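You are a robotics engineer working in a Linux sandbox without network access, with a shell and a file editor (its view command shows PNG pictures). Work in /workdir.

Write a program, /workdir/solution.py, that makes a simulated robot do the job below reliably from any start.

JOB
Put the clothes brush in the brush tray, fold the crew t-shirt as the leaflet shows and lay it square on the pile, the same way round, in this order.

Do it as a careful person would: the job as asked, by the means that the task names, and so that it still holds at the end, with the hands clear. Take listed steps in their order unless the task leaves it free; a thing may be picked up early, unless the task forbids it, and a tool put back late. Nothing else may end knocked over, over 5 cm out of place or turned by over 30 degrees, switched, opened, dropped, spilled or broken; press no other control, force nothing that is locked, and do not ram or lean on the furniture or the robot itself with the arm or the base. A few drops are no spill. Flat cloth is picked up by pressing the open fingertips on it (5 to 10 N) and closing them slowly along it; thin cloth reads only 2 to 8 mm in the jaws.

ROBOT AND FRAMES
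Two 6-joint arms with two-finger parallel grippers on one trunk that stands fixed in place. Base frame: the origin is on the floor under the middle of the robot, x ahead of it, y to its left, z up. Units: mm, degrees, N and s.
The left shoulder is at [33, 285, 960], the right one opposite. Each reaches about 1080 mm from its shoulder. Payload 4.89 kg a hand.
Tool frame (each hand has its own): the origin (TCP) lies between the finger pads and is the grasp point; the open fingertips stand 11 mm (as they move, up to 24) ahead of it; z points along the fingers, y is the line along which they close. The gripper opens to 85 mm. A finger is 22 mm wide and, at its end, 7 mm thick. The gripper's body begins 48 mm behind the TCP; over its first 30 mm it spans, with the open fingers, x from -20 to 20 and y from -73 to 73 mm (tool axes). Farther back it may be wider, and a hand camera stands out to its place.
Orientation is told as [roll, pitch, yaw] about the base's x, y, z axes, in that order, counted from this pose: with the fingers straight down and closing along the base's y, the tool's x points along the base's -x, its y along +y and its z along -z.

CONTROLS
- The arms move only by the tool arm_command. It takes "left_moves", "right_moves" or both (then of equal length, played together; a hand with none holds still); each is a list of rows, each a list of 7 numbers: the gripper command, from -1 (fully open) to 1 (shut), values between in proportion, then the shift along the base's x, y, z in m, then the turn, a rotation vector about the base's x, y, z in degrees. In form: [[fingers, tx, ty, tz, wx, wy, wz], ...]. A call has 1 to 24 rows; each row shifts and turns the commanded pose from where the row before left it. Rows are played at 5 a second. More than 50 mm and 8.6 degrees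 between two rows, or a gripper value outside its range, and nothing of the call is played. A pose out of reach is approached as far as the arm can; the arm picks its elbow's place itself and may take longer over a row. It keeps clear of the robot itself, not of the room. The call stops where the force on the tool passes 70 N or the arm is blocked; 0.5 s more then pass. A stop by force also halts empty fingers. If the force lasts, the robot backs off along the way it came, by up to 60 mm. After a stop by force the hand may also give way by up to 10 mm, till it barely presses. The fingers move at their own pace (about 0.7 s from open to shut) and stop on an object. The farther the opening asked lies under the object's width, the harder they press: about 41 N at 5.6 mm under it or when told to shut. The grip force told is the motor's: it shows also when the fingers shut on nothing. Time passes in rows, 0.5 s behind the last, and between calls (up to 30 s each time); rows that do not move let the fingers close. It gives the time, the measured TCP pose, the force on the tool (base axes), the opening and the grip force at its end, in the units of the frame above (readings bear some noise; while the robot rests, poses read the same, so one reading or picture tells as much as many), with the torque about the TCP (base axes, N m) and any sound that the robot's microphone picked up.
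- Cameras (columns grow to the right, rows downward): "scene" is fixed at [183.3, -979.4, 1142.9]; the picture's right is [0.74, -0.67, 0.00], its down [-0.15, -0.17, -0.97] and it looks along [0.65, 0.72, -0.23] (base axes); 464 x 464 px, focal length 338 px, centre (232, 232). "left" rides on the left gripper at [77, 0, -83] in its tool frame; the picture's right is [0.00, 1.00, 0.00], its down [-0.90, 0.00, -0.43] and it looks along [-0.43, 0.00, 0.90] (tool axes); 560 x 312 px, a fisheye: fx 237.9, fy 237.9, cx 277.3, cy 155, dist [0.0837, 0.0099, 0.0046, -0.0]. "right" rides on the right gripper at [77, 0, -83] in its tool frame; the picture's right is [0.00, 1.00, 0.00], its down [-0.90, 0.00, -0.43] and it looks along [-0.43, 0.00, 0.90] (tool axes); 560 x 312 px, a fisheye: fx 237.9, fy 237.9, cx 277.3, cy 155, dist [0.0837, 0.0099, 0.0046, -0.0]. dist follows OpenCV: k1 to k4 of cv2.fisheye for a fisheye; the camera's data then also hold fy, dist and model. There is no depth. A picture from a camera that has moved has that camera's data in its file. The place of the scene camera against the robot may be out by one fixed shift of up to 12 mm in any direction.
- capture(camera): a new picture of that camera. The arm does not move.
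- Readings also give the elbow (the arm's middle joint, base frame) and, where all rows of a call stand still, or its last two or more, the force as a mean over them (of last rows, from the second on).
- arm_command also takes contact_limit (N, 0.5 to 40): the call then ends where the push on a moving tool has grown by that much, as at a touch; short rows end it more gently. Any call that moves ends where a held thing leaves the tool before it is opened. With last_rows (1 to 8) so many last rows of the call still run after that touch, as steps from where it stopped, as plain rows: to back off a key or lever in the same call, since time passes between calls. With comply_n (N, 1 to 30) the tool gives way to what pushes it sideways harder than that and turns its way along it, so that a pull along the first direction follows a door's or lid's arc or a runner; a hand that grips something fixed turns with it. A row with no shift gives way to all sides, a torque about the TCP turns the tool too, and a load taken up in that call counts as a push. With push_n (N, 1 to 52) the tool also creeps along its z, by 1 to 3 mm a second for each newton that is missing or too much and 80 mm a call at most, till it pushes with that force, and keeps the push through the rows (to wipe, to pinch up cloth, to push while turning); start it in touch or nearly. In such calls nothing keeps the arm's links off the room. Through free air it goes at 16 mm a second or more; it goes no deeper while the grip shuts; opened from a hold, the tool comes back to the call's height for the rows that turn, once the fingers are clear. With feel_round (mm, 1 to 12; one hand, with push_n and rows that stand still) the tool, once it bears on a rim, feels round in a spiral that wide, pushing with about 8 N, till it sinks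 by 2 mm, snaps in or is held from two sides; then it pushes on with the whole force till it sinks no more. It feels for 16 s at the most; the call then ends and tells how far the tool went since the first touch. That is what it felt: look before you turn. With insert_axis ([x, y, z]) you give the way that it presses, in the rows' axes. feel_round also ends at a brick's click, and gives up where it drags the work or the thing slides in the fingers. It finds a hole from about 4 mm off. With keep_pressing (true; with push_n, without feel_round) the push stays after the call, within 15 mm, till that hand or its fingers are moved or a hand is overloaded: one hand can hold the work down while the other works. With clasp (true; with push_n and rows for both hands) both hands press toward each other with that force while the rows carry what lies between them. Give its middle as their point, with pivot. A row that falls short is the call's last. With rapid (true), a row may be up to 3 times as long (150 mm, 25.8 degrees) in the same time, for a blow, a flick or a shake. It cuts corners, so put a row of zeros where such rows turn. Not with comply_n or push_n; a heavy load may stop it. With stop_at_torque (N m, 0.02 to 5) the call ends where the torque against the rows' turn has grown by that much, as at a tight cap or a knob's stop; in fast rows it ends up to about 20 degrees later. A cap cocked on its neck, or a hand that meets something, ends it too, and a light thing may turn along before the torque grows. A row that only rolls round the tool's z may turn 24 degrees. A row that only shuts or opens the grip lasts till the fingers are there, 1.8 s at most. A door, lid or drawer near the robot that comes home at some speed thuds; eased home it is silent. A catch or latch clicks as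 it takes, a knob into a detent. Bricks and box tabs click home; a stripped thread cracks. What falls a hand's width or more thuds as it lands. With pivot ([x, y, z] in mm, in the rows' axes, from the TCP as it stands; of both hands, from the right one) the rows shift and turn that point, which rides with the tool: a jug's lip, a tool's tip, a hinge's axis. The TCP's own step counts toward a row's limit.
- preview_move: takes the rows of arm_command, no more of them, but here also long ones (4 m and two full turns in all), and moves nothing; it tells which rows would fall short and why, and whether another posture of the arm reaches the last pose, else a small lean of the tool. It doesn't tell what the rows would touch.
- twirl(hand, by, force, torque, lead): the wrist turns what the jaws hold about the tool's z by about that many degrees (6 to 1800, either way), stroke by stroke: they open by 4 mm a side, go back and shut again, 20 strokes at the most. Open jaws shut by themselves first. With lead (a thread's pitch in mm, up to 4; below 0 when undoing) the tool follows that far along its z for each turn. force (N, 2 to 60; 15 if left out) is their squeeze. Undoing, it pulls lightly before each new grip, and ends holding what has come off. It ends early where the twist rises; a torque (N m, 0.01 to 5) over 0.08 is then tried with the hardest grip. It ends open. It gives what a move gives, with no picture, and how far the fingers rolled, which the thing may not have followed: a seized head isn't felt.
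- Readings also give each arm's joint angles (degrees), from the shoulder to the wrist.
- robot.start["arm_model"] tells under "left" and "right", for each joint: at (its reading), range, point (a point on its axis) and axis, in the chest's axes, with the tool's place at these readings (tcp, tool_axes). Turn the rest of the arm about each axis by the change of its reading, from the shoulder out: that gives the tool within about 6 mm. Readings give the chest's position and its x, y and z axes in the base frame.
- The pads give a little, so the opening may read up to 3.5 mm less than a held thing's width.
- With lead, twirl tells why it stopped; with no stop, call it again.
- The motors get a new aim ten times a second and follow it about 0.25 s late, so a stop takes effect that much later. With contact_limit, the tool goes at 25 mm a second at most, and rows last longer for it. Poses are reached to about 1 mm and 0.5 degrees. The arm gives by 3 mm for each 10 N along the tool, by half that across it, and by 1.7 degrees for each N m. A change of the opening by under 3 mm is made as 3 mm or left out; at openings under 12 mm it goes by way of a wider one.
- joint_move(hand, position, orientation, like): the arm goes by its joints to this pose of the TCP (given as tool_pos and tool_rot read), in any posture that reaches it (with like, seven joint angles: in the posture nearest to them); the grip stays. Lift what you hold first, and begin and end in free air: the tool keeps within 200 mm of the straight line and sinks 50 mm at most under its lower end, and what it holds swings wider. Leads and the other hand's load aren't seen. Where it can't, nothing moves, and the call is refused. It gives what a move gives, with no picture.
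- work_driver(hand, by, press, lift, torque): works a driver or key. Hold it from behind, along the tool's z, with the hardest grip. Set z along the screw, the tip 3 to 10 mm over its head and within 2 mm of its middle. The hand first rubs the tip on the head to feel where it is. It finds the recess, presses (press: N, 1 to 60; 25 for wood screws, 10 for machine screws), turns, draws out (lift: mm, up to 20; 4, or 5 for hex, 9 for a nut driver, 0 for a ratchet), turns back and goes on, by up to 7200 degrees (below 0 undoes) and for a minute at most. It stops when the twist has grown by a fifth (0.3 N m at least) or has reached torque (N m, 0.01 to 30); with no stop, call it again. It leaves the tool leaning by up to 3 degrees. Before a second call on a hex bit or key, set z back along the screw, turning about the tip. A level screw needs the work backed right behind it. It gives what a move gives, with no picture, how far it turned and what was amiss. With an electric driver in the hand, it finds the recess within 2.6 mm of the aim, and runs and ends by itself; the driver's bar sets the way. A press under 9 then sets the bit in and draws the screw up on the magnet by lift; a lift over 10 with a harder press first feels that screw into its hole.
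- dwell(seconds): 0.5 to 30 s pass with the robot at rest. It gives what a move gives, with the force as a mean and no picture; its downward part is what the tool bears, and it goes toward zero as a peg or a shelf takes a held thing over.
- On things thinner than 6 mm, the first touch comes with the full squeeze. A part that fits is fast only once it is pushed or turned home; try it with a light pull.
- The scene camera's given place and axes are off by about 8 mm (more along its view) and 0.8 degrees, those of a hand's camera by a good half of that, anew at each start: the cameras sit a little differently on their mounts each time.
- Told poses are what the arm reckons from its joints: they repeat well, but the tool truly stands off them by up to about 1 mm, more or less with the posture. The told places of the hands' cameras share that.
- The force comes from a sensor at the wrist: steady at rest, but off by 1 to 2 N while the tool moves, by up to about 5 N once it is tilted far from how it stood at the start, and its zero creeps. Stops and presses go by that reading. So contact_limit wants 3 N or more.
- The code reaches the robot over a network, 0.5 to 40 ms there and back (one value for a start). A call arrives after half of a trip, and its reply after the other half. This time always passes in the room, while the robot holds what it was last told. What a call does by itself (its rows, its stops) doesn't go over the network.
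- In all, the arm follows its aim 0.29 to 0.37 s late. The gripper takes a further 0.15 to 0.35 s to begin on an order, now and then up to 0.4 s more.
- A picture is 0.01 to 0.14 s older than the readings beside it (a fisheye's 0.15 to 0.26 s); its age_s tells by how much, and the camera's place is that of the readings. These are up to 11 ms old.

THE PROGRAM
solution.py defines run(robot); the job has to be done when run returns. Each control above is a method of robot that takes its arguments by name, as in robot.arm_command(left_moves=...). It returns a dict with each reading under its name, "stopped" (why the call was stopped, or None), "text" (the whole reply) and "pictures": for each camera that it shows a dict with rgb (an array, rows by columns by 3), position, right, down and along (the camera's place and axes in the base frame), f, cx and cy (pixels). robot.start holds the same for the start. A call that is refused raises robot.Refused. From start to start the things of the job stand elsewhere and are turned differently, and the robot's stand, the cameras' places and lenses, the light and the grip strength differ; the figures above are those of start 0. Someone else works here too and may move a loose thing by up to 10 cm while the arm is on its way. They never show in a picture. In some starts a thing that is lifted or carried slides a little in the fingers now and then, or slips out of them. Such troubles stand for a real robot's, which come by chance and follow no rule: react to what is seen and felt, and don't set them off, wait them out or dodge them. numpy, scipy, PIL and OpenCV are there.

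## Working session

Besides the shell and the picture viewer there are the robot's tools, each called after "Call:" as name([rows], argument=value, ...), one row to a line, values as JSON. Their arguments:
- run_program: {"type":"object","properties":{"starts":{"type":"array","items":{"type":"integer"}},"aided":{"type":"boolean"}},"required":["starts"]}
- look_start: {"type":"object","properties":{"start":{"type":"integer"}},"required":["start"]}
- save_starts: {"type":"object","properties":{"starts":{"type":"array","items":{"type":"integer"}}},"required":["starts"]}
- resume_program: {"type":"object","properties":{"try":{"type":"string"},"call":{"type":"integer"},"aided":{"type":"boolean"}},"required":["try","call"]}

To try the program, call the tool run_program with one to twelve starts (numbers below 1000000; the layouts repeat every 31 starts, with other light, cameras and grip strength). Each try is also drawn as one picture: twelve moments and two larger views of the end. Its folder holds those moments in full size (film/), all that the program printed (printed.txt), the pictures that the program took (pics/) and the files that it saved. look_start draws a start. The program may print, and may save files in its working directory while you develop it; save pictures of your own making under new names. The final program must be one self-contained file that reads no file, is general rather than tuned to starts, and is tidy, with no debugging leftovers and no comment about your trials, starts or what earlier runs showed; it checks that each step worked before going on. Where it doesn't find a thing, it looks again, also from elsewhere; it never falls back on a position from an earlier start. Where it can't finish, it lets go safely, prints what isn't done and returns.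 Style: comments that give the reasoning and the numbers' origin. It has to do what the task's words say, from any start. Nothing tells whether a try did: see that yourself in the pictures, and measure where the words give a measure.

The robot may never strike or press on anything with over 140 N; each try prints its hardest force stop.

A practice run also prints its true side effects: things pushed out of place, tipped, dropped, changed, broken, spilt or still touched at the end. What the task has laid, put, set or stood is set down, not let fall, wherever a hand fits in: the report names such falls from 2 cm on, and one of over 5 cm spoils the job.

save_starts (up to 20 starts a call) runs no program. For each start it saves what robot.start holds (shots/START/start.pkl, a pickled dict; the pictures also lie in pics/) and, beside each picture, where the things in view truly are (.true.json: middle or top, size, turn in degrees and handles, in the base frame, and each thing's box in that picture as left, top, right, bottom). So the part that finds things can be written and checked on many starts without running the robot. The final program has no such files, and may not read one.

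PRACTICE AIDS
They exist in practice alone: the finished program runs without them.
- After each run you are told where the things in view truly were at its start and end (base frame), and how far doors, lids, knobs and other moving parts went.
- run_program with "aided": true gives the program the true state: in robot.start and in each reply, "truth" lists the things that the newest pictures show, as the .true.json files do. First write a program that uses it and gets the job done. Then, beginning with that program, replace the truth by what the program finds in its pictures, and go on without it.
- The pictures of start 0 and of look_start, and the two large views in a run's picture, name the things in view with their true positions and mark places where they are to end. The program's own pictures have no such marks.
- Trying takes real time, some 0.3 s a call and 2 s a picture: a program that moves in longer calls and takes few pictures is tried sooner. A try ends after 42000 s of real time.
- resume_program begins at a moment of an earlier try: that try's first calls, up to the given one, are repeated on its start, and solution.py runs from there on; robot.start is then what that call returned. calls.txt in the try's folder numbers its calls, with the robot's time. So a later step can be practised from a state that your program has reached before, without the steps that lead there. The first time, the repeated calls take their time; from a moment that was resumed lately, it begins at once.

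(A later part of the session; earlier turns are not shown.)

```bash
cd /workdir && cat mkf.sh && wc -l f/*.py && cat f/d_job.py
```

```text
cd /workdir; cat f/a_core.py f/b_find.py f/c_arms.py f/d_job.py > final.py; cat final.py "$@" > solution.py
  320 f/a_core.py
  235 f/b_find.py
  202 f/c_arms.py
  730 f/d_job.py
 1487 total


# ------------------------------------------------------------------ taking hold of cloth

def sink(turn, gap):
    """How far the fingertips' lowest corner lies under the tip.

    A finger is 22 mm wide, and it draws back by up to 13 mm as the jaws open.
    """
    return 11 * abs(turn[2, 0]) + (gap / 2 + 5) * abs(turn[2, 1]) + (13 * (gap / OPEN) ** 2.5 - 2) * turn[2, 2]


@dataclass
class Spot:
    """Where and how a hand's open fingertips come down on cloth."""
    place: np.ndarray
    turn: np.ndarray
    gap: float
    height: float = 0.0  # of the lowest corner over the table
    force: float = 6.5  # within the 5 to 10 N that pick up flat cloth; 0 for cloth that stands free
    inward: np.ndarray = None  # for a bite: the way from the cloth's edge into it,
    rim: np.ndarray = None  # and the point of that edge, if a close picture is to correct it
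    lean: float = 0.0

    @property
    def tip(self):
        return at(self.place, TABLE + self.height + sink(self.turn, self.gap))

    def wider(self):
        """The same with 12 mm more between the fingers; in a bite, the outer finger keeps its place."""
        place = self.place if self.inward is None else self.place + 6 * self.inward
        return replace(self, gap=self.gap + 12, place=place)


def bite(hand, point, inward, yaw, depth, gap, layers, least_lean=0):
    """A pinch across the cloth's edge at point, the inner finger landing depth inside it.

    With the outer finger on the bare table, the jaws gather every layer and not just the top ones.
    The hand leans only in the plane of its pads, so that both fingers bear alike, and is tipped by
    the thickness under the inner one (0.8 mm a layer when pressed, 1.5 mm when free).
    """
    place = point + heading(inward) * (depth - gap / 2)
    turn = leaning(hand, at(place, TABLE), yaw, (yaw + 90) % 180 - 90, least_lean)
    lean = round(math.degrees(math.acos(min(-turn[2, 2], 1))))
    if depth > gap + 3:
        height = 0.4 * layers
    else:
        height, turn = 0.0, swung(turn, math.degrees(0.8 * layers / gap), inward)
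    return Spot(place, turn, gap, height, inward=heading(inward), rim=at(point, TABLE + 1.5 * layers), lean=lean)


def press(arms, spots):
    """Bring the open fingertips down on their spots until each hand bears with its force."""
    tips = {hand: spot.tip for hand, spot in spots.items()}
    # The last, still row lets the force reading and the picture settle.
    arms.move({hand: (tips[hand] + 80 * UP, spot.turn, spot.gap) for hand, spot in spots.items()},
              {hand: (tips[hand] + 35 * UP,) for hand in spots}, dict.fromkeys(spots, ()), batch=10)
    free = {hand: arms.push(hand) for hand in spots}
    for hand, spot in spots.items():
        if spot.rim is not None:
            points = spot.rim[:2] + np.outer([-4, 0, 4], [-spot.inward[1], spot.inward[0]])
            offsets = edge_offsets(arms.picture(hand), points, np.tile(-spot.inward, (3, 1)), spot.rim[2], 18)
            if np.isfinite(offsets).any():
                tips[hand][:2] -= np.nanmedian(offsets) * spot.inward
    arms.move({hand: (tips[hand] + 9 * UP,) for hand in spots}, {hand: (tips[hand],) for hand in spots})
    for _ in range(5):
        short = {hand: spot.force - arms.push(hand) + free[hand] for hand, spot in spots.items() if spot.force}
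        if all(-0.55 < missing / spots[hand].force < 0.35 for hand, missing in short.items()):
            return
        # The arm gives 0.3 mm for each N, and the cloth a little more.
        arms.move({hand: (arms.tip(hand) - np.clip(0.42 * missing, -3, 2.7) * UP,) for hand, missing in short.items()})


def pinch(arms, spots, thickness=EMPTY):
    """Pinch the cloth at the spots and lift it a little.

    A hand that holds less than thickness bites again, wider. The third time any hold will do.
    """
    for least in (thickness, thickness, EMPTY):
        press(arms, spots)
        with suppress(Slipped):
            # The fingers reach farther as they shut, so the hand rises to keep the force as it is.
            arms.move({hand: (arms.tip(hand) + 1.6 * UP, None, 0) for hand in spots})
            arms.move(*[{hand: (arms.tip(hand) + lift * UP,) for hand in spots} for lift in (3, 14)])
        spots = {hand: spot.wider() for hand, spot in spots.items() if arms.gap(hand) < least}
        if not spots:
            return
        arms.set_jaws(spots, 34)
    raise GiveUp('the cloth does not come up in the fingers')


def carry(arms, *ways, **options):
    """A move with the shirt in both hands."""
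    arms.move(*ways, **options)
    if not all(map(arms.holds, HANDS)):
        raise Slipped('the shirt slipped out of the fingers')


def let_go(arms, hands, gap, onward=(0, 0)):
    """Open and draw the fingers out. A stroke onward first tips the pinched pleats over, so they lie flat."""
    opening = {hand: (None, None, gap) for hand in hands}
    stroke = {hand: (arms.tip(hand) + at(onward, -5.0),) for hand in hands} | {'step': 20}
    rising = {hand: (arms.tip(hand) + at(onward, 35.0) - 45 * arms.turn(hand)[:, 2],) for hand in hands}
    arms.move(*([opening, stroke, rising] if any(onward) else [opening, rising]))


def carry_flap(arms, goals, yaws, onward):
    """Take the pinched edge over to the goals, each hand turning from its first yaw to its second.

    The arch is lower than a half circle, so the flap stays slack and doesn't lift the rest. At its
    end the fingers trail, which leaves the edge lying on the side that they came from.
    """
    middle, end, tilt = {}, {}, -20 if onward[0] > 0 else 20
    for hand in HANDS:
        start, goal = arms.tip(hand), at(goals[hand], TABLE + 25)
        apex = (start + goal) / 2 + 0.36 * distance(goal, start) * UP
        middle[hand] = apex, leaning(hand, apex, np.mean(yaws[hand]), 0, max(tilt, 0))
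        end[hand] = goal, leaning(hand, goal, yaws[hand][1], 0, tilt)
    carry(arms, middle, end, step=38)
    let_go(arms, HANDS, 26, 45 * onward)


def pinch_end(arms, shirt, inset, depth, gap, layers, force=Spot.force, thickness=EMPTY):
    """Pinch the folded shirt's lower end, inset from both sides: the left hand far, the right hand near.

    Returns the points of the cloth that are now at the fingertips, and the hands' leans.
    """
    far_corner, near_corner = shirt(shirt.far_end, shirt.far_length), shirt(shirt.near_end, shirt.near_length)
    inward = bearing(far_corner - near_corner) + 90
    how = inward, inward - 90, depth, gap, layers
    far = bite('left', far_corner - inset * shirt.across, *how)
    # Upright hands need 232 mm between them; closer together, they must lean apart.
    apart = 6 + max(0, round(0.28 * (232 - shirt.widths[1] + 2 * inset)))
    near = bite('right', near_corner + inset * shirt.across, *how, least_lean=far.lean + apart)
    pinch(arms, {'left': replace(far, force=force), 'right': replace(near, force=force)}, thickness)
    places = {hand: arms.tip(hand)[:2] + heading(inward) * gap / 2 for hand in HANDS}
    return places, {'left': far.lean, 'right': near.lean}


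# ------------------------------------------------------------------ the job

# The points of the shirt, as (u, v), that end up at the fingertips when it is taken from the heap.
CUFF_HOLD, HEM_HOLD = (322, 153), (188, LENGTH)

# The hem corner that is thrown over the chest hangs free from the heap's top, this far from the
# collar (u, v) and this high over the table.
LOOSE_CORNER, LOOSE_CORNER_HEIGHT = (141.5, 113), 20.0


class Job:
    """The steps, and what is known of the table and the things on it."""

    def __init__(self, robot):
        self.arms = Arms(robot)
        self.edge = self.left_end = None
        self.tray = self.tray_home = self.brush_in_tray = None
        self.pile = self.pile_home = self.pile_picture = self.print_pattern = None
        self.shirt = None
        self.flaws = []

    # ---- looking

    def look(self, **goals):
        """Pictures from these hand poses. A still row goes first, since a picture is up to 0.26 s old."""
        self.arms.move(goals, dict.fromkeys(goals, ()))
        return [self.arms.picture(hand) for hand in goals]

    def overview(self, left=380, right=-300, x=600):
        """Both cameras 550 mm over the table, at these y: together they see all that the hands reach."""
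        return self.look(left=eye_at(vec(x, left, TABLE + 550)), right=eye_at(vec(x, right, TABLE + 550)))

    def search(self, what, finder, left=380, right=-300):
        """What the finder makes of an overview; if nothing, of one from elsewhere."""
        for view in ((left, right), (left + 140, right - 180), (left - 100, right, 550)):
            found = finder(self.overview(*view))
            if found is not None:
                return found
        raise GiveUp(f'{what} cannot be found')

    def survey(self):
        """Work out how the hand cameras sit, then find the table and the tray."""
        left, right = vec(600, 380, TABLE + 550), vec(600, -300, TABLE + 550)
        turned = self.look(left=eye_at(left, -90), right=eye_at(right, 90))
        tilted = self.look(left=eye_at(left, aside=-40), right=eye_at(right, aside=40))
        for hand, *pictures in zip(HANDS, self.overview(), turned, tilted):
            self.arms.mount[hand] = mount_error(*pictures)
        self.edge, self.left_end = self.search('the table', find_table)
        self.tray = self.search('the tray', self.see_tray)

    # ---- brush and tray

    def see_tray(self, pictures):
        return find_tray(pictures, self.edge, self.left_end, self.tray.angle if self.tray else 90)

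    def look_into_tray(self):
        """See from straight above where the tray is and whether both ends of the brush lie in it."""
        for _ in range(3):
            pictures = self.look(left=eye_at(at(self.tray.centre, TABLE + 320), tilt=-10))
            tray, before = self.see_tray(pictures), self.tray
            self.tray = tray or self.search('the tray', self.see_tray)
            if tray and distance(tray.centre, before.centre) < 45:
                break
        self.brush_in_tray = False
        if brush := find_brush(pictures, self.edge):
            top, angle = brush
            ends = top[:2] + np.outer([1, -1], heading(angle)) * BRUSH_SIZE[0] / 2 - self.tray.centre
            along_and_across = np.abs(ends @ np.transpose([heading(self.tray.angle), heading(self.tray.angle + 90)]))
            self.brush_in_tray = np.all(along_and_across < vec(TRAY_SIZE[0], TRAY_SIZE[1] - BRUSH_SIZE[1] + 7) / 2)

    def stow_brush(self):
        """Only the left hand reaches the tray; where it doesn't reach the brush, the right one brings that nearer."""
        def brush_and_pictures(pictures):
            found = find_brush(pictures, self.edge)
            return found and (*found, pictures)

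        arms = self.arms
        for _ in range(7):
            top, angle, pictures = self.search('the brush', brush_and_pictures)
            hand = 'left' if stretch('left', top - 25 * UP, tool(angle)) < REACH + 16 else 'right'
            spot = None if hand == 'left' else self.free_spot(pictures)
            with suppress(Slipped):
                hanging = self.take_brush(hand, top, angle)
                if hanging and hand == 'left':
                    self.brush_into_tray(hanging)
                elif hanging:
                    self.set_brush_down(hand, at(spot, TABLE + hanging), 0)
            # The jaws open just wide of the brush at first, as they may be between the tray's walls.
            arms.set_jaws([hand], min(max(arms.gap(hand), BRUSH_SIZE[1]) + 14, OPEN))
            arms.move({hand: (at(arms.tip(hand), max(arms.tip(hand)[2], TABLE + 150)),)}, {hand: (None, None, OPEN)})
            if hand == 'left':
                self.look_into_tray()
                if self.brush_in_tray:
                    return
        raise GiveUp('the brush does not get into the tray')

    def holds_brush(self, hand):
        return 28 < self.arms.gap(hand) < 50

    def take_brush(self, hand, top, angle):
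        """Lift the brush. Returns how far its underside is below the tip, or None if it wasn't taken."""
        arms = self.arms
        arms.move({other: REST[other] for other in HANDS if other != hand})
        # It may have been moved meanwhile, so it is followed until two looks agree.
        for _ in range(3):
            hover = top + 108 * UP
            found = find_brush(self.look(**{hand: (hover, leaning(hand, hover, angle), OPEN)}), self.edge)
            if not found:
                return None
            before, (top, angle) = top, found
            if distance(top, before) < 20:
                break
        arms.move({hand: (top + 10 * UP, leaning(hand, top, angle), 70)})
        # The fingertips go down beside it to 9 mm over what it lies on; a touch means they have missed.
        if arms.move({hand: (top - 24 * UP,)}, contact_limit=8):
            return None
        arms.set_jaws([hand], 0)
        if not self.holds_brush(hand):
            return None
        hanging = arms.tip(hand)[2] - top[2] + BRUSH_HEIGHT
        arms.move({hand: (at(arms.tip(hand), max(top[2] + 10, TABLE + 100)),)}, step=30)
        return hanging

    def free_spot(self, pictures):
        """The clearest bit of table, for the brush lying along x, that both hands reach upright."""
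        room = CELL * cv2.distanceTransform(np.uint8(plan_view(pictures, TABLE)[0] < 0.2), cv2.DIST_L2, 5)
        room = cv2.erode(room, np.ones((int(80 / CELL), 1)))[::4, ::4].ravel()
        spots = GRID[::4, ::4].reshape(-1, 2)
        for index in np.argsort(-room):
            if room[index] < BRUSH_SIZE[1] / 2 + 5:
                break
            x, y = spot = spots[index]
            reached = (stretch(hand, at(spot, TABLE + 10), tool()) < REACH + 8 for hand in HANDS)
            if x < 900 and abs(y) < 330 and all(reached):
                return spot
        raise GiveUp('there is no free place to pass the brush to the left hand')

    def set_brush_down(self, hand, tip, angle):
        """Carry the brush over tip and lower it until it touches."""
        arms = self.arms
        arms.move({hand: (at(tip, arms.tip(hand)[2]), tool(angle))}, {hand: (tip + 30 * UP,)})
        if self.holds_brush(hand):
            arms.move({hand: (tip - 14 * UP,)}, step=3.2, contact_limit=4)

    def brush_into_tray(self, hanging):
        """The tray may have been moved too, so it is looked at first, from beside it where the brush hides nothing."""
        for offset in ((40, -200, 200), (0, -240, 300), (60, -130, 330)):
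            tray = self.see_tray(self.look(left=(at(self.tray.centre, TABLE) + offset, tool())))
            if tray:
                self.tray = tray
                break
        # 10 mm off the middle leaves room for a finger at the tray's left wall; its floor is 4 mm thick.
< truncated lines 299-489 >
... tool(6, 36, 6)) > REACH - 2
            if at_full_reach or goal(*shirt.cuff(CUFF_TOP))[0] > self.edge + 24:
                break
        self.slide(goal, points, (30, 30, 4, 8, 8, 12, 10, 12, 12), TABLE + 6)

    def fold_near_side(self):
        shirt = self.shirt
        # The second fold makes up for the first: at the top partly, so that the collar stays in the
        # middle. Both ends are kept under the pile's width, as the packet spreads when it is turned
        # over, most of all at the sleeves.
        near_top = np.clip(0.6 * shirt.far_top - 0.8 * (PILE_WIDTH - 13), -150, -122)
        near_end = np.clip(shirt.far_end - (PILE_WIDTH - 4), -168, -118)
        fold = shirt(near_top, top_edge(near_top)), shirt(near_end, shirt.length)
        rims = {'left': shirt(*vec(*shirt.cuff(CUFF_TOP)) + (2, 5)), 'right': shirt(shirt.near_end, shirt.length - 18)}
        yaws = {'left': shirt.angle - 180, 'right': shirt.angle}
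        spots, goals, gap = {}, {}, 40
        # The hands stop short of the mirror images by what their stroke onward then adds.
        for hand, depth, short in (('left', 38, 20), ('right', 30, 14)):
            # The outer finger must come down on the table, 8 mm in from its edge at least.
            depth = max(depth, self.edge + 8 + gap - rims[hand][0])
            spots[hand] = bite(hand, rims[hand], shirt.angle - 90, yaws[hand], depth, gap, layers=2)
            if rims[hand][0] < self.edge + 12:
                spots[hand].rim = None
            goals[hand] = mirrored(rims[hand] + depth * shirt.across, *fold) - short * shirt.across
        pinch(self.arms, spots)
        carry_flap(self.arms, goals, {hand: (yaw, yaw) for hand, yaw in yaws.items()}, shirt.across)
        guess = Folded(*shirt.pose, shirt.far_top, shirt.far_end, near_top, near_end, shirt.length, shirt.length)
        self.measure([guess], (20, 20, 3, 8, 8, 25, 25, 8, 8), TABLE + 9)

    def draw_near(self):
        """Slide the shirt along the table's edge, between tray and pile: only there do both hands reach its hem."""
        shirt = self.shirt
        skew = math.degrees(math.atan2(shirt.near_top - shirt.near_end, shirt.near_length))
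        beside_pile = self.pile_side() + 10 + max(shirt.far_length, shirt.near_length)
        collar_y = max(min(self.left_end - 122, self.edge - 45), beside_pile)
        goal = Frame(self.edge + 16 - shirt.near_top, collar_y, 90 + skew)
        points = {'left': (shirt.near_top + 22, 85), 'right': (shirt.near_end + 22, shirt.near_length - 45)}
        self.slide(goal, points, (30, 30, 4, 8, 8, 12, 12, 8, 8), TABLE + 9)

    def fold_hem(self):
        arms, shirt = self.arms, self.shirt
        # A bite that has missed the side's flap holds four layers at most, which read 2 mm.
        inset = min(24, (shirt.widths[1] - 232) / 2)
        places, leans = pinch_end(arms, shirt, inset, depth=24, gap=30, layers=4, thickness=2.25)
        held = {hand: shirt.of(place) for hand, place in places.items()}
        # The hem's middle goes onto the shoulders' middle. The bend takes up 4 mm.
        aside = (shirt.far_top + shirt.near_top - shirt.far_end - shirt.near_end) / 2
        crease = FOLDED_LENGTH + 4
        flap = np.mean([v for _, v in held.values()]) - crease

        def way(frame, along, height, aside, pitch=0):
            """Along goes from 1, lying flat, through 0, over the crease, to -1, folded."""
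            tips = {hand: at(frame(u + aside, crease + along * (v - crease)), TABLE + height)
                    for hand, (u, v) in held.items()}
            return {hand: (tip, pitched(hand, tip, frame.angle - 90, leans[hand], pitch)) for hand, tip in tips.items()}

        # Lifting the hem draws the shirt after it. That is used to bring it to the right, by as much
        # as the right hand needs to reach the collar; then the collar is looked at again.
        drawn = max(shirt(0, crease)[1] - (540 - 0.7 * self.edge), 25)
        collar = CollarEnd(*shirt(0, drawn), shirt.angle, shirt.far_top, shirt.near_top)
        carry(arms, way(collar, 160 / flap, flap - 5, 0.2 * aside), way(collar, 0, flap - 5, 0.5 * aside),
              step=42, batch=10)
        seen, share = fit_outline(self.look(left=(), right=()), collar, (15, 30, 3, 0.1, 0.1), TABLE + 6)
        collar = seen if share > 0.4 else collar
        carry(arms, way(collar, -1, 32, aside, pitch=-25), step=36, batch=10)
        let_go(arms, HANDS, 26, 35 * collar.up)

        guess = Folded(*collar.pose, shirt.far_top, (shirt.far_top + shirt.far_end) / 2,
                       shirt.near_top, (shirt.near_top + shirt.near_end) / 2, FOLDED_LENGTH, FOLDED_LENGTH)
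        self.measure([guess], (15, 20, 3, 6, 10, 6, 10, 25, 25), TABLE + 13)
        size = vec(*self.shirt.widths, self.shirt.length)
        print('Folded: {:.0f} mm wide at the collar, {:.0f} at the crease, {:.0f} long.'.format(*size))
        if np.abs(size - (FOLDED_WIDTH, FOLDED_WIDTH, FOLDED_LENGTH)).max() > TOLERANCE:
            self.flaws.append("the folded shirt's size is off the leaflet's")

    # ---- the pile

    def views_of_pile(self, guess):
        """Pictures from 450 mm over the pile, one at a time: as far over it as the right hand gets, then from aside."""
        for u in (0, -70, 70):
            goals = [eye_at(at(guess(u, v), PILE_TOP + 450), tilt=-8) for v in range(230, 380, 10)]
            yield self.look(right=min(goals, key=lambda goal: max(stretch('right', *goal[:2]), REACH + 5)))[0]

    def search_pile(self):
        """The pile stands on the right, so the right hand's pictures are the ones that count."""
        return self.search('the pile', lambda pictures: find_pile(pictures[1:]))

    def see_pile(self, guess):
        for picture in self.views_of_pile(guess):
            if pile := fit_pile([picture], guess):
                self.pile, self.pile_picture = pile, picture
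                return
            guess = self.search_pile()
        raise GiveUp("the pile's outline is not clear")

    def see_laid_shirt(self, guess):
        """The laid shirt has the same print as the one under it, which places it more exactly than its outline."""
        for picture in self.views_of_pile(guess):
            if shirt := find_chest(picture, self.print_pattern, guess, PILE_TOP + 16):
                self.shirt = shirt
                return
        raise GiveUp("the shirt's print cannot be found on the pile")

    def push_pile(self, goal):
        """One stroke toward the goal, with the open fingers against the lower shirt. Returns where the pile should be.

        The two fingers steer it. Pushed off its middle it turns, or goes aslant without turning: by
        up to 0.45 of the way, beyond which the fingers would slide along it. They creep by 15 %.
        """
        arms, pile = self.arms, self.pile
        way, spin = goal(*MIDDLE) - pile(*MIDDLE), goal.angle - pile.angle
        side = max((-90, 0, 90), key=lambda side: heading(pile.angle + spin / 2 + side) @ way)
        ahead, leftward = heading(pile.angle + spin / 2 + side), heading(pile.angle + spin / 2 + side + 90)
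        length = max(way @ ahead, 2)
        slant = np.clip(1.15 * (way @ leftward) / length, -0.45, 0.45)
        depth = PILE_WIDTH / 2 if side else PILE_LENGTH - 4 - MIDDLE[1]
        # 125 mm is the mean distance of the pile's underside from its middle, at which friction acts.
        aside = np.clip(depth * slant + 125 ** 2 * math.radians(spin) / length, -85, 85)

        def pose(part, back=0.0, up=0.0):
            angle = pile.angle + side + spin * part
            place = pile(*MIDDLE) + part * length * (ahead + slant * leftward)
            place += aside * heading(angle - 90) - (depth + 4 + back) * heading(angle)
            # The fingers lean into the push, so that the gripper's body stays off the shirts on top.
            turn = eased('right', at(place, TABLE + 5), tool(angle, 12, angle))
            return {'right': (at(place, TABLE + 2 + up + sink(turn, OPEN)), turn, OPEN)}

        arms.move(pose(0, back=24, up=90), pose(0, back=24))
        arms.move(pose(0), pose(0.5), pose(1), step=28, batch=8)
        arms.move(pose(1, back=20), pose(1, back=30, up=100))
        return Frame.about(pile(*MIDDLE) + length * (ahead + slant / 1.15 * leftward), MIDDLE, goal.angle)

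    def bring_pile(self):
        """Push the pile up to a hand's breadth from the packet, where both hands reach all over it."""
        crease_y = outline(self.shirt)[:, 1].min()
        goal = Frame.about(vec(min(self.edge + PILE_LENGTH / 2 + 2, 805), min(crease_y - 205, -70)), MIDDLE, 5)
        self.arms.move({'left': REST['left']})
        self.see_pile(self.pile)
        self.pile_home = self.pile
        for _ in range(3):
            self.see_pile(self.push_pile(goal))
            if distance(self.pile(*MIDDLE), goal(*MIDDLE)) < 45:
                self.print_pattern = chest(self.pile_picture, self.pile, PILE_TOP)
                return
        raise GiveUp('the pile does not slide')

    def lay_on_pile(self):
        """Hang the packet by its crease, set its collar on the pile's and lay it toward the robot: it turns over."""
        arms, shirt = self.arms, self.shirt
        # The packet comes to lie about 2 degrees farther round than the hands that lay it.
        pile = Frame.about(self.pile(*MIDDLE), MIDDLE, self.pile.angle - 2)
        top = shirt((shirt.far_top + shirt.near_top) / 2, top_edge(PILE_WIDTH / 2))
        bottom = shirt((shirt.far_end + shirt.near_end) / 2, shirt.length)
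        packet = Frame.about(top, (0, top_edge(PILE_WIDTH / 2)), bearing(top - bottom))
        # Hands 175 mm apart hold the flaps of both sides shut. Pinched with them, the crease is 5 mm thick at least.
        inset = (shirt.widths[1] - 175) / 2
        places, leans = pinch_end(arms, shirt, inset, depth=36, gap=46, layers=8, force=8, thickness=5)
        held = {hand: packet.of(place) for hand, place in places.items()}
        hang = np.mean([v for _, v in held.values()])

        def holding(place, yaw, height, pitch, laid=False):
            """A hand that holds nearer to the collar stays lower, or farther from the robot, by as much."""
            goals = {}
            for hand, (u, v) in held.items():
                tip = at(place + u * heading(yaw), height) + (v - hang) * (at(heading(yaw + 90), 0.0) if laid else UP)
                goals[hand] = tip, pitched(hand, tip, yaw, leans[hand], pitch)
            return goals

        # The hands begin their quarter turn at once: in line with x, high up, the arms would meet.
        clear, across, lifted = PILE_TOP + hang + 46, pile.angle + 90, packet(-30, hang - 45)
        carry(arms, holding(packet(-10, hang - 25), packet.angle - 78, TABLE + 190, 0),
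              holding(lifted, packet.angle - 58, clear - 20, -8),
              holding((lifted + pile(0, 100)) / 2, pile.angle + 60, clear, -26),
              holding(pile(0, -15), across, clear, -44), step=49, batch=12)
        # The packet is drawn into place as it comes down, which pulls it straight. The hands end 22 mm
        # beyond their points of the cloth: an allowance for its stretch and the slant of the fingers.
        end = hang + 22 + (PILE_LENGTH - 7 - shirt.length) / 2
        carry(arms, holding(pile(0, 125), across, PILE_TOP + 250, -46),
              holding(pile(0, end - 25), across, PILE_TOP + 41, -50, laid=True),
              holding(pile(0, end), across, PILE_TOP + 16, -50, laid=True) | {'step': 20}, step=40, batch=12)
        let_go(arms, HANDS, 20)

        arms.move({'left': REST['left']})
        self.see_laid_shirt(self.pile)
        # The print is off the packet's middle as far as the collar is, on the other side now that it is turned over.
        off = self.pile.of(self.shirt(*MIDDLE)) - MIDDLE - ((shirt.far_top + shirt.near_top) / 2, 0)
        skew = self.shirt.angle - self.pile.angle
        print('Laid: {:.0f} mm across, {:.0f} mm along and {:.1f} degrees off the pile.'.format(*off, skew))
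        if max(np.abs(off) + vec(PILE_LENGTH, PILE_WIDTH) / 2 * abs(math.radians(skew))) > TOLERANCE:
            self.flaws.append('the shirt does not lie square on the pile')

    def return_pile(self):
        """The shirt now hides the pile's edges, so the pile is followed by the shirt's print."""
        home = self.pile_home
        middle, skew = self.shirt.of(self.pile(*MIDDLE)), self.pile.angle - self.shirt.angle
        for _ in range(4):
            self.see_laid_shirt(self.push_pile(home))
            self.pile = Frame.about(self.shirt(*middle), MIDDLE, self.shirt.angle + skew)
            # A degree moves a corner by about 3 mm.
            if distance(home(*MIDDLE), self.pile(*MIDDLE)) + 3 * abs(home.angle - self.pile.angle) < 18:
                return
        self.flaws.append('the pile is not quite back in its place')

    # ---- ending

    def leave(self):
        """Set down whatever is still held, and take the hands clear."""
        arms = self.arms
        if hands := [hand for hand in HANDS if arms.holds(hand)]:
            # Cloth that hangs in front of the table has to be brought over it first.
            onto = max(self.edge + 150 - min(arms.tip(hand)[0] for hand in hands), 0)
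            tips = {hand: arms.tip(hand) + (onto, 0, 0) for hand in hands}
            arms.move({hand: (tip,) for hand, tip in tips.items()},
                      {hand: (at(tip, min(tip[2], PILE_TOP + 60)),) for hand, tip in tips.items()})
            arms.move({hand: (at(tip, min(tip[2], TABLE + 10)),) for hand, tip in tips.items()}, contact_limit=5)
            let_go(arms, hands, 60)
        arms.move({hand: (at(arms.tip(hand), max(arms.tip(hand)[2], TABLE + 200)),) for hand in HANDS}, REST)


def run(robot):
    job = Job(robot)
    steps = [
        ('look over the table', job.survey),
        ('put the brush in the tray', job.stow_brush),
        ('slide the tray aside', job.park_tray),
        ('take the shirt up', job.take_from_heap),
        ('spread it face down', job.spread),
        ('fold its far side in', job.fold_far_side),
        ('slide its near side onto the table', job.push_away),
        ('fold its near side in', job.fold_near_side),
        ('slide it back', job.draw_near),
        ('fold its hem up', job.fold_hem),
        ('bring the pile near', job.bring_pile),
        ('lay the shirt on the pile', job.lay_on_pile),
        ('put the pile back', job.return_pile),
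        ('put the tray back', job.return_tray),
    ]
    for index, (_, step) in enumerate(steps):
        try:
            step()
        except (GiveUp, robot.Refused) as trouble:
            print(f'Stopped: {trouble}.')
            job.flaws += [name for name, _ in steps[index:]]
            break
    try:
        job.leave()
    except (GiveUp, robot.Refused) as trouble:
        job.flaws.append(f'take the hands clear ({trouble})')
    print('Not done: ' + '; '.join(job.flaws) + '.' if job.flaws else 'Done.')
```

```bash
cd /workdir && cat x32.py && cat f/c_arms.py
```

```text
# ---- dev: experiment 032
import os, re
N = int(re.findall(r'start(\d+)', os.getcwd())[-1])
K = (N // 31) % 2
def log(*a):
    with open('log.txt', 'a') as f: print(*a, file=f)
_pinch = pinch
def pinch(arms, spots, thickness=EMPTY):
    s = spots.get('right')
    if s and s.force == 0:
        z = (28, 25)[K]
        spots = {**spots, 'right': replace(s, height=z - sink(s.turn, s.gap))}
        log('variant', z, 'tilt', round(math.degrees(math.acos(-s.turn[2, 2]))))
    _pinch(arms, spots, thickness)
    log('pinch', arms.now['t'], {h: arms.gap(h) for h in spots}, {h: (arms.measured(h)[0] - arms.tip(h)).round(1) for h in spots})
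_press = press
def press(arms, spots):
    log('press', arms.now['t'], {h: (s.gap, arms.gap(h)) for h, s in spots.items()})
    _press(arms, spots)
def picture(self, hand):
    r = self.robot.capture(camera=hand)
    for t in r.get('truth', {}).get('things', []) if isinstance(r.get('truth'), dict) else r.get('truth', []):
        if 'shirt' in t['name']: log('truth', t)
    return Picture(r['pictures'][hand]).remounted(self.mount[hand]) if hand in HANDS else None
Arms.picture = picture
def stereo(self, what):
    log('stereo', what, self.arms.now['t'], self.pile.pose)
    for u, v in ((-70, 150), (0, 150), (70, 150), (70, 310), (0, 310), (-70, 310)):
        self.look(right=eye_at(at(self.pile(u, v), PILE_TOP + 290), tilt=-12))
def pat(self, u, v, yaw, gap):
    arms = self.arms
    tip = at(self.pile(u, v), PILE_TOP + 4)
    turn = leaning('right', tip, yaw)
    tip[2] += sink(turn, gap)
    arms.move({'right': (tip + 65 * UP, turn, gap)}, {'right': (tip + 8 * UP,), 'step': 25}, {'right': (tip,)}, {'right': ()})
    log('pat', u, v, arms.push('right'))
    arms.move({'right': (tip + 65 * UP,)})
_lay = Job.lay_on_pile
def lay_on_pile(self):
    _lay(self)
    stereo(self, 'laid')
    rows = [(348, (-92, 0, 92)), (290, (-92, 92)), (110, (-92, 0, 92))]
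    for v, us in rows[::1 if N // 62 % 2 else -1]:
        for u in us:
            pat(self, u, v, 5, 46)
        log('patted', v)
        self.look(right=eye_at(at(self.pile(0, 250), PILE_TOP + 290), tilt=-12))
    stereo(self, 'patted')
    raise SystemExit
Job.lay_on_pile = lay_on_pile
_run = run
def run(robot):
    with suppress(SystemExit):
        _run(robot)


# ------------------------------------------------------------------ the arms

# A hand's pose is (tip, turn): the point between the shut fingertips, and the tool's axes as columns.
TIP = 23.0  # how far that point lies ahead of the TCP
DOWN = np.diag([-1.0, 1.0, -1.0])  # the tool's axes at zero roll, pitch and yaw
CAMERA = vec(77, 0, -83)  # a hand camera's place in its tool frame
OPEN = 85.0
EMPTY = 0.8  # empty jaws read 0.4 mm at most, and cloth over 1 mm

# From the arm model: where each arm's first two axes cross, and how far from there the elbow's
# two links carry the wrist while they are still a little bent.
BASE = {'left': vec(60, 420, 960), 'right': vec(60, -420, 960)}
REACH = 800.0


def swung(turn, tilt, toward):
    """The turn, with the fingertips swung by tilt toward a bearing."""
    return Rotation.from_rotvec(at(heading(toward - 90), 0.0) * tilt, degrees=True).as_matrix() @ turn


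def tool(yaw=0.0, tilt=0.0, toward=0.0):
    """The turn with the fingers down and closing along y, turned by yaw and then swung."""
    return swung(Rotation.from_euler('z', yaw, degrees=True).as_matrix() @ DOWN, tilt, toward)


def stretch(hand, tip, turn):
    """How far the elbow's two links must reach for a pose. The wrist's links are 134, 100 and 242 mm."""
    wrist = np.asarray(tip, float) - (TIP + 242) * turn[:, 2] - BASE[hand]
    offset = math.degrees(math.asin(134 / max(np.hypot(*wrist[:2]), 135)))
    normal = at(heading(bearing(wrist) + (offset if hand == 'left' else -offset) + 90), 0.0)
    link = np.cross(turn[:, 2], normal)
    return np.linalg.norm(wrist - normal * (wrist @ normal) - 100 * link / np.linalg.norm(link))


def first_in_reach(hand, tip, turns, reach):
    """The first of the turns with which the hand reaches tip; failing that, the one that comes nearest."""
    return min(turns, key=lambda turn: max(stretch(hand, tip, turn), reach))


def outward(hand, tip):
    """The bearing of the arm's plane, which the wrist's offset sets about 8 degrees beside the tip."""
    return bearing(tip[:2] - BASE[hand][:2]) + (8 if hand == 'left' else -8)


def leaning(hand, tip, yaw, toward=None, least=0):
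    """The most upright turn that reaches tip. Fingers that point away from the shoulder reach farther."""
    toward = outward(hand, tip) if toward is None else toward
    return first_in_reach(hand, tip, [tool(yaw, tilt, toward) for tilt in range(least, 62, 2)], REACH - 2)


def pitched(hand, tip, yaw, lean, pitch):
    """The turn with this lean in the plane of the pads, tipped out of it as near to pitch as the reach allows."""
    pitches = sorted(range(-56, 57, 2), key=lambda value: abs(value - pitch))
    return first_in_reach(hand, tip, [swung(tool(yaw, lean, yaw), value, yaw + 90) for value in pitches], REACH)


def eased(hand, tip, turn):
    """The turn, with the fingers swung away from the shoulder if the arm would otherwise fall short."""
    return first_in_reach(hand, tip, [swung(turn, tilt, bearing(tip - BASE[hand])) for tilt in range(26)], REACH + 8)


def roll(hand, tip, turn):
    """The hand's yaw counted from its arm's direction; the wrist cannot take this past 180 degrees."""
    *_, z, w = Rotation.from_matrix(turn @ DOWN).as_quat()
    return (2 * math.degrees(math.atan2(z, w)) - bearing(tip - BASE[hand]) + 180) % 360 - 180


def eye_at(eye, yaw=0.0, tilt=7.5, aside=0.0):
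    """The goal that puts a hand's camera at eye. It then looks 25 degrees and tilt ahead of straight down."""
    turn = swung(tool(yaw, tilt, yaw), aside, yaw + 90)
    return eye - turn @ CAMERA + TIP * turn[:, 2], turn, OPEN


# Clear of the table's things, and each hand out of the other's way.
REST = {'left': (vec(560, 560, 1080), tool(), OPEN), 'right': (vec(560, -620, 1080), tool(), OPEN)}


class Arms:
    """Moves of the hands to poses in the base frame, and their readings."""

    def __init__(self, robot):
        self.robot, self.now = robot, robot.start
        self.aim = {hand: self.measured(hand) for hand in HANDS}
        self.jaw = dict.fromkeys(HANDS, OPEN)
        self.mount = {hand: np.zeros(6) for hand in HANDS}

    def measured(self, hand):
        turn = Rotation.from_euler('xyz', self.now[hand + '_tool_rot'], degrees=True).as_matrix() @ DOWN
        return vec(*self.now[hand + '_tool_pos']) + TIP * turn[:, 2], turn

    def tip(self, hand):
        return self.aim[hand][0].copy()

    def turn(self, hand):
        return self.aim[hand][1]

    def gap(self, hand):
        return self.now[hand + '_finger_gap']

    def holds(self, hand):
        return self.jaw[hand] == 0 and self.gap(hand) > EMPTY

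    def push(self, hand):
        """The upward force on the hand."""
        return self.now[hand + '_ft_force'][2]

    def picture(self, hand):
        return Picture(self.robot.capture(camera=hand)['pictures'][hand]).remounted(self.mount[hand])

    def legs(self, ways, hands, step):
        """The ways with nothing left open, each with the length of its rows.

        Where a wrist has far to turn, a pose is put in halfway so that it goes round the free side.
        """
        legs, aim, jaw = [], dict(self.aim), dict(self.jaw)
        for way in ways:
            goals, halfway, far_round = {}, {}, False
            for hand in hands:
                tip, turn, gap = (*way.get(hand, ()), None, None, None)[:3]
                tip = aim[hand][0] if tip is None else np.asarray(tip, float)
                turn = eased(hand, tip, aim[hand][1] if turn is None else turn)
                jaw[hand] = jaw[hand] if gap is None else gap
                rolls, middle = (roll(hand, *aim[hand]), roll(hand, tip, turn)), (tip + aim[hand][0]) / 2
                far_round |= np.ptp(rolls) > 140
                goals[hand] = halfway[hand] = tip, turn, jaw[hand]
                if hand in way:
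                    yaw = np.mean(rolls) + bearing(middle - BASE[hand])
                    halfway[hand] = middle, leaning(hand, middle, yaw), jaw[hand]
                aim[hand] = tip, turn
            legs += [(poses, way.get('step', step)) for poses in ([halfway, goals] if far_round else [goals])]
        return legs

    def rows(self, legs, hands):
        """Each hand's rows for the legs, and the leg that each row belongs to. A row may turn 8.6 degrees."""
        rows, owners = {hand: [] for hand in hands}, []
        for index, (poses, step) in enumerate(legs):
            count, changes = 1, {}
            for hand, (tip, turn, gap) in poses.items():
                old_tip, old_turn = self.aim[hand]
                shift = tip - old_tip - TIP * (turn[:, 2] - old_turn[:, 2])
                spin = Rotation.from_matrix(turn @ old_turn.T).as_rotvec(degrees=True)
                count = max(count, math.ceil(np.linalg.norm(shift) / step), math.ceil(np.linalg.norm(spin) / 8.4))
                self.aim[hand], self.jaw[hand], changes[hand] = (tip, turn), gap, vec(*shift / 1000, *spin)
            for hand, change in changes.items():
                rows[hand] += [[1 - 2 * self.jaw[hand] / OPEN, *(change / count).tolist()]] * count
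            owners += [index] * count
        return rows, owners

    def command(self, rows, options):
        """Play rows. Returns why they were stopped, or None."""
        try:
            self.now = self.robot.arm_command(**{hand + '_moves': moves for hand, moves in rows.items()}, **options)
        except self.robot.Refused as refusal:
            # A call that is broken off on its way leaves the hands somewhere along it.
            if 'may have moved' not in str(refusal):
                raise
            self.now = {**self.robot.dwell(seconds=0.5), 'stopped': 'broken off'}
        return self.now['stopped']

    def play(self, legs, hands, batch, options):
        """Play the legs, so many rows a call. Returns the legs that are not finished, and why."""
        starts = {hand: tip - TIP * turn[:, 2] for hand, (tip, turn) in self.aim.items()}
        rows, owners = self.rows(legs, hands)
        tracks = {hand: starts[hand] + 1000 * np.cumsum(rows[hand], 0)[:, 1:4] for hand in hands}
        for part in np.array_split(np.arange(len(owners)), math.ceil(len(owners) / batch)):
            stop = self.command({hand: rows[hand][part[0]:part[-1] + 1] for hand in hands}, options)
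            off = np.max([distance(tracks[hand][part], self.now[hand + '_tool_pos']) for hand in hands], 0)
            # The arm gives 3 mm for 10 N, so it has fallen short only if it is off by a good deal more.
            if stop or off[-1] > 9:
                left = legs[owners[part[off.argmin()]]:]
                self.aim.update({hand: self.measured(hand) for hand in hands})
                self.jaw.update({hand: gap for hand, (_, _, gap) in left[0][0].items()})
                return left, stop
        return [], None

    def move(self, *ways, step=45.0, batch=14, **options):
        """Go through the ways in straight lines, step mm a row (a way may bring its own 'step').

        A way maps a hand to (tip, turn, gap); what is None or left out stays as it is. Returns
        whether a contact_limit ended the move. Gives up if it cannot be finished.
        """
        hands = [hand for hand in HANDS if any(hand in way for way in ways)]
        legs = self.legs(ways, hands, step)
        for _ in range(3):
            legs, stop = self.play(legs, hands, batch, options)
            if not legs:
                return False
            if stop and 'left the tool' in stop:
                # Settling pleats can read like a lost load: the jaws tell, once they have had time to shut.
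                self.now = self.robot.dwell(seconds=1.0)
                if any(self.jaw[hand] == 0 and not self.holds(hand) for hand in hands):
                    raise Slipped('a hand lost what it held')
            elif stop and stop != 'broken off':
                if 'contact_limit' in options:
                    return True
                raise GiveUp(stop)
        raise GiveUp('a hand did not get to its place')

    def set_jaws(self, hands, gap):
        self.move({hand: (None, None, gap) for hand in hands})
```

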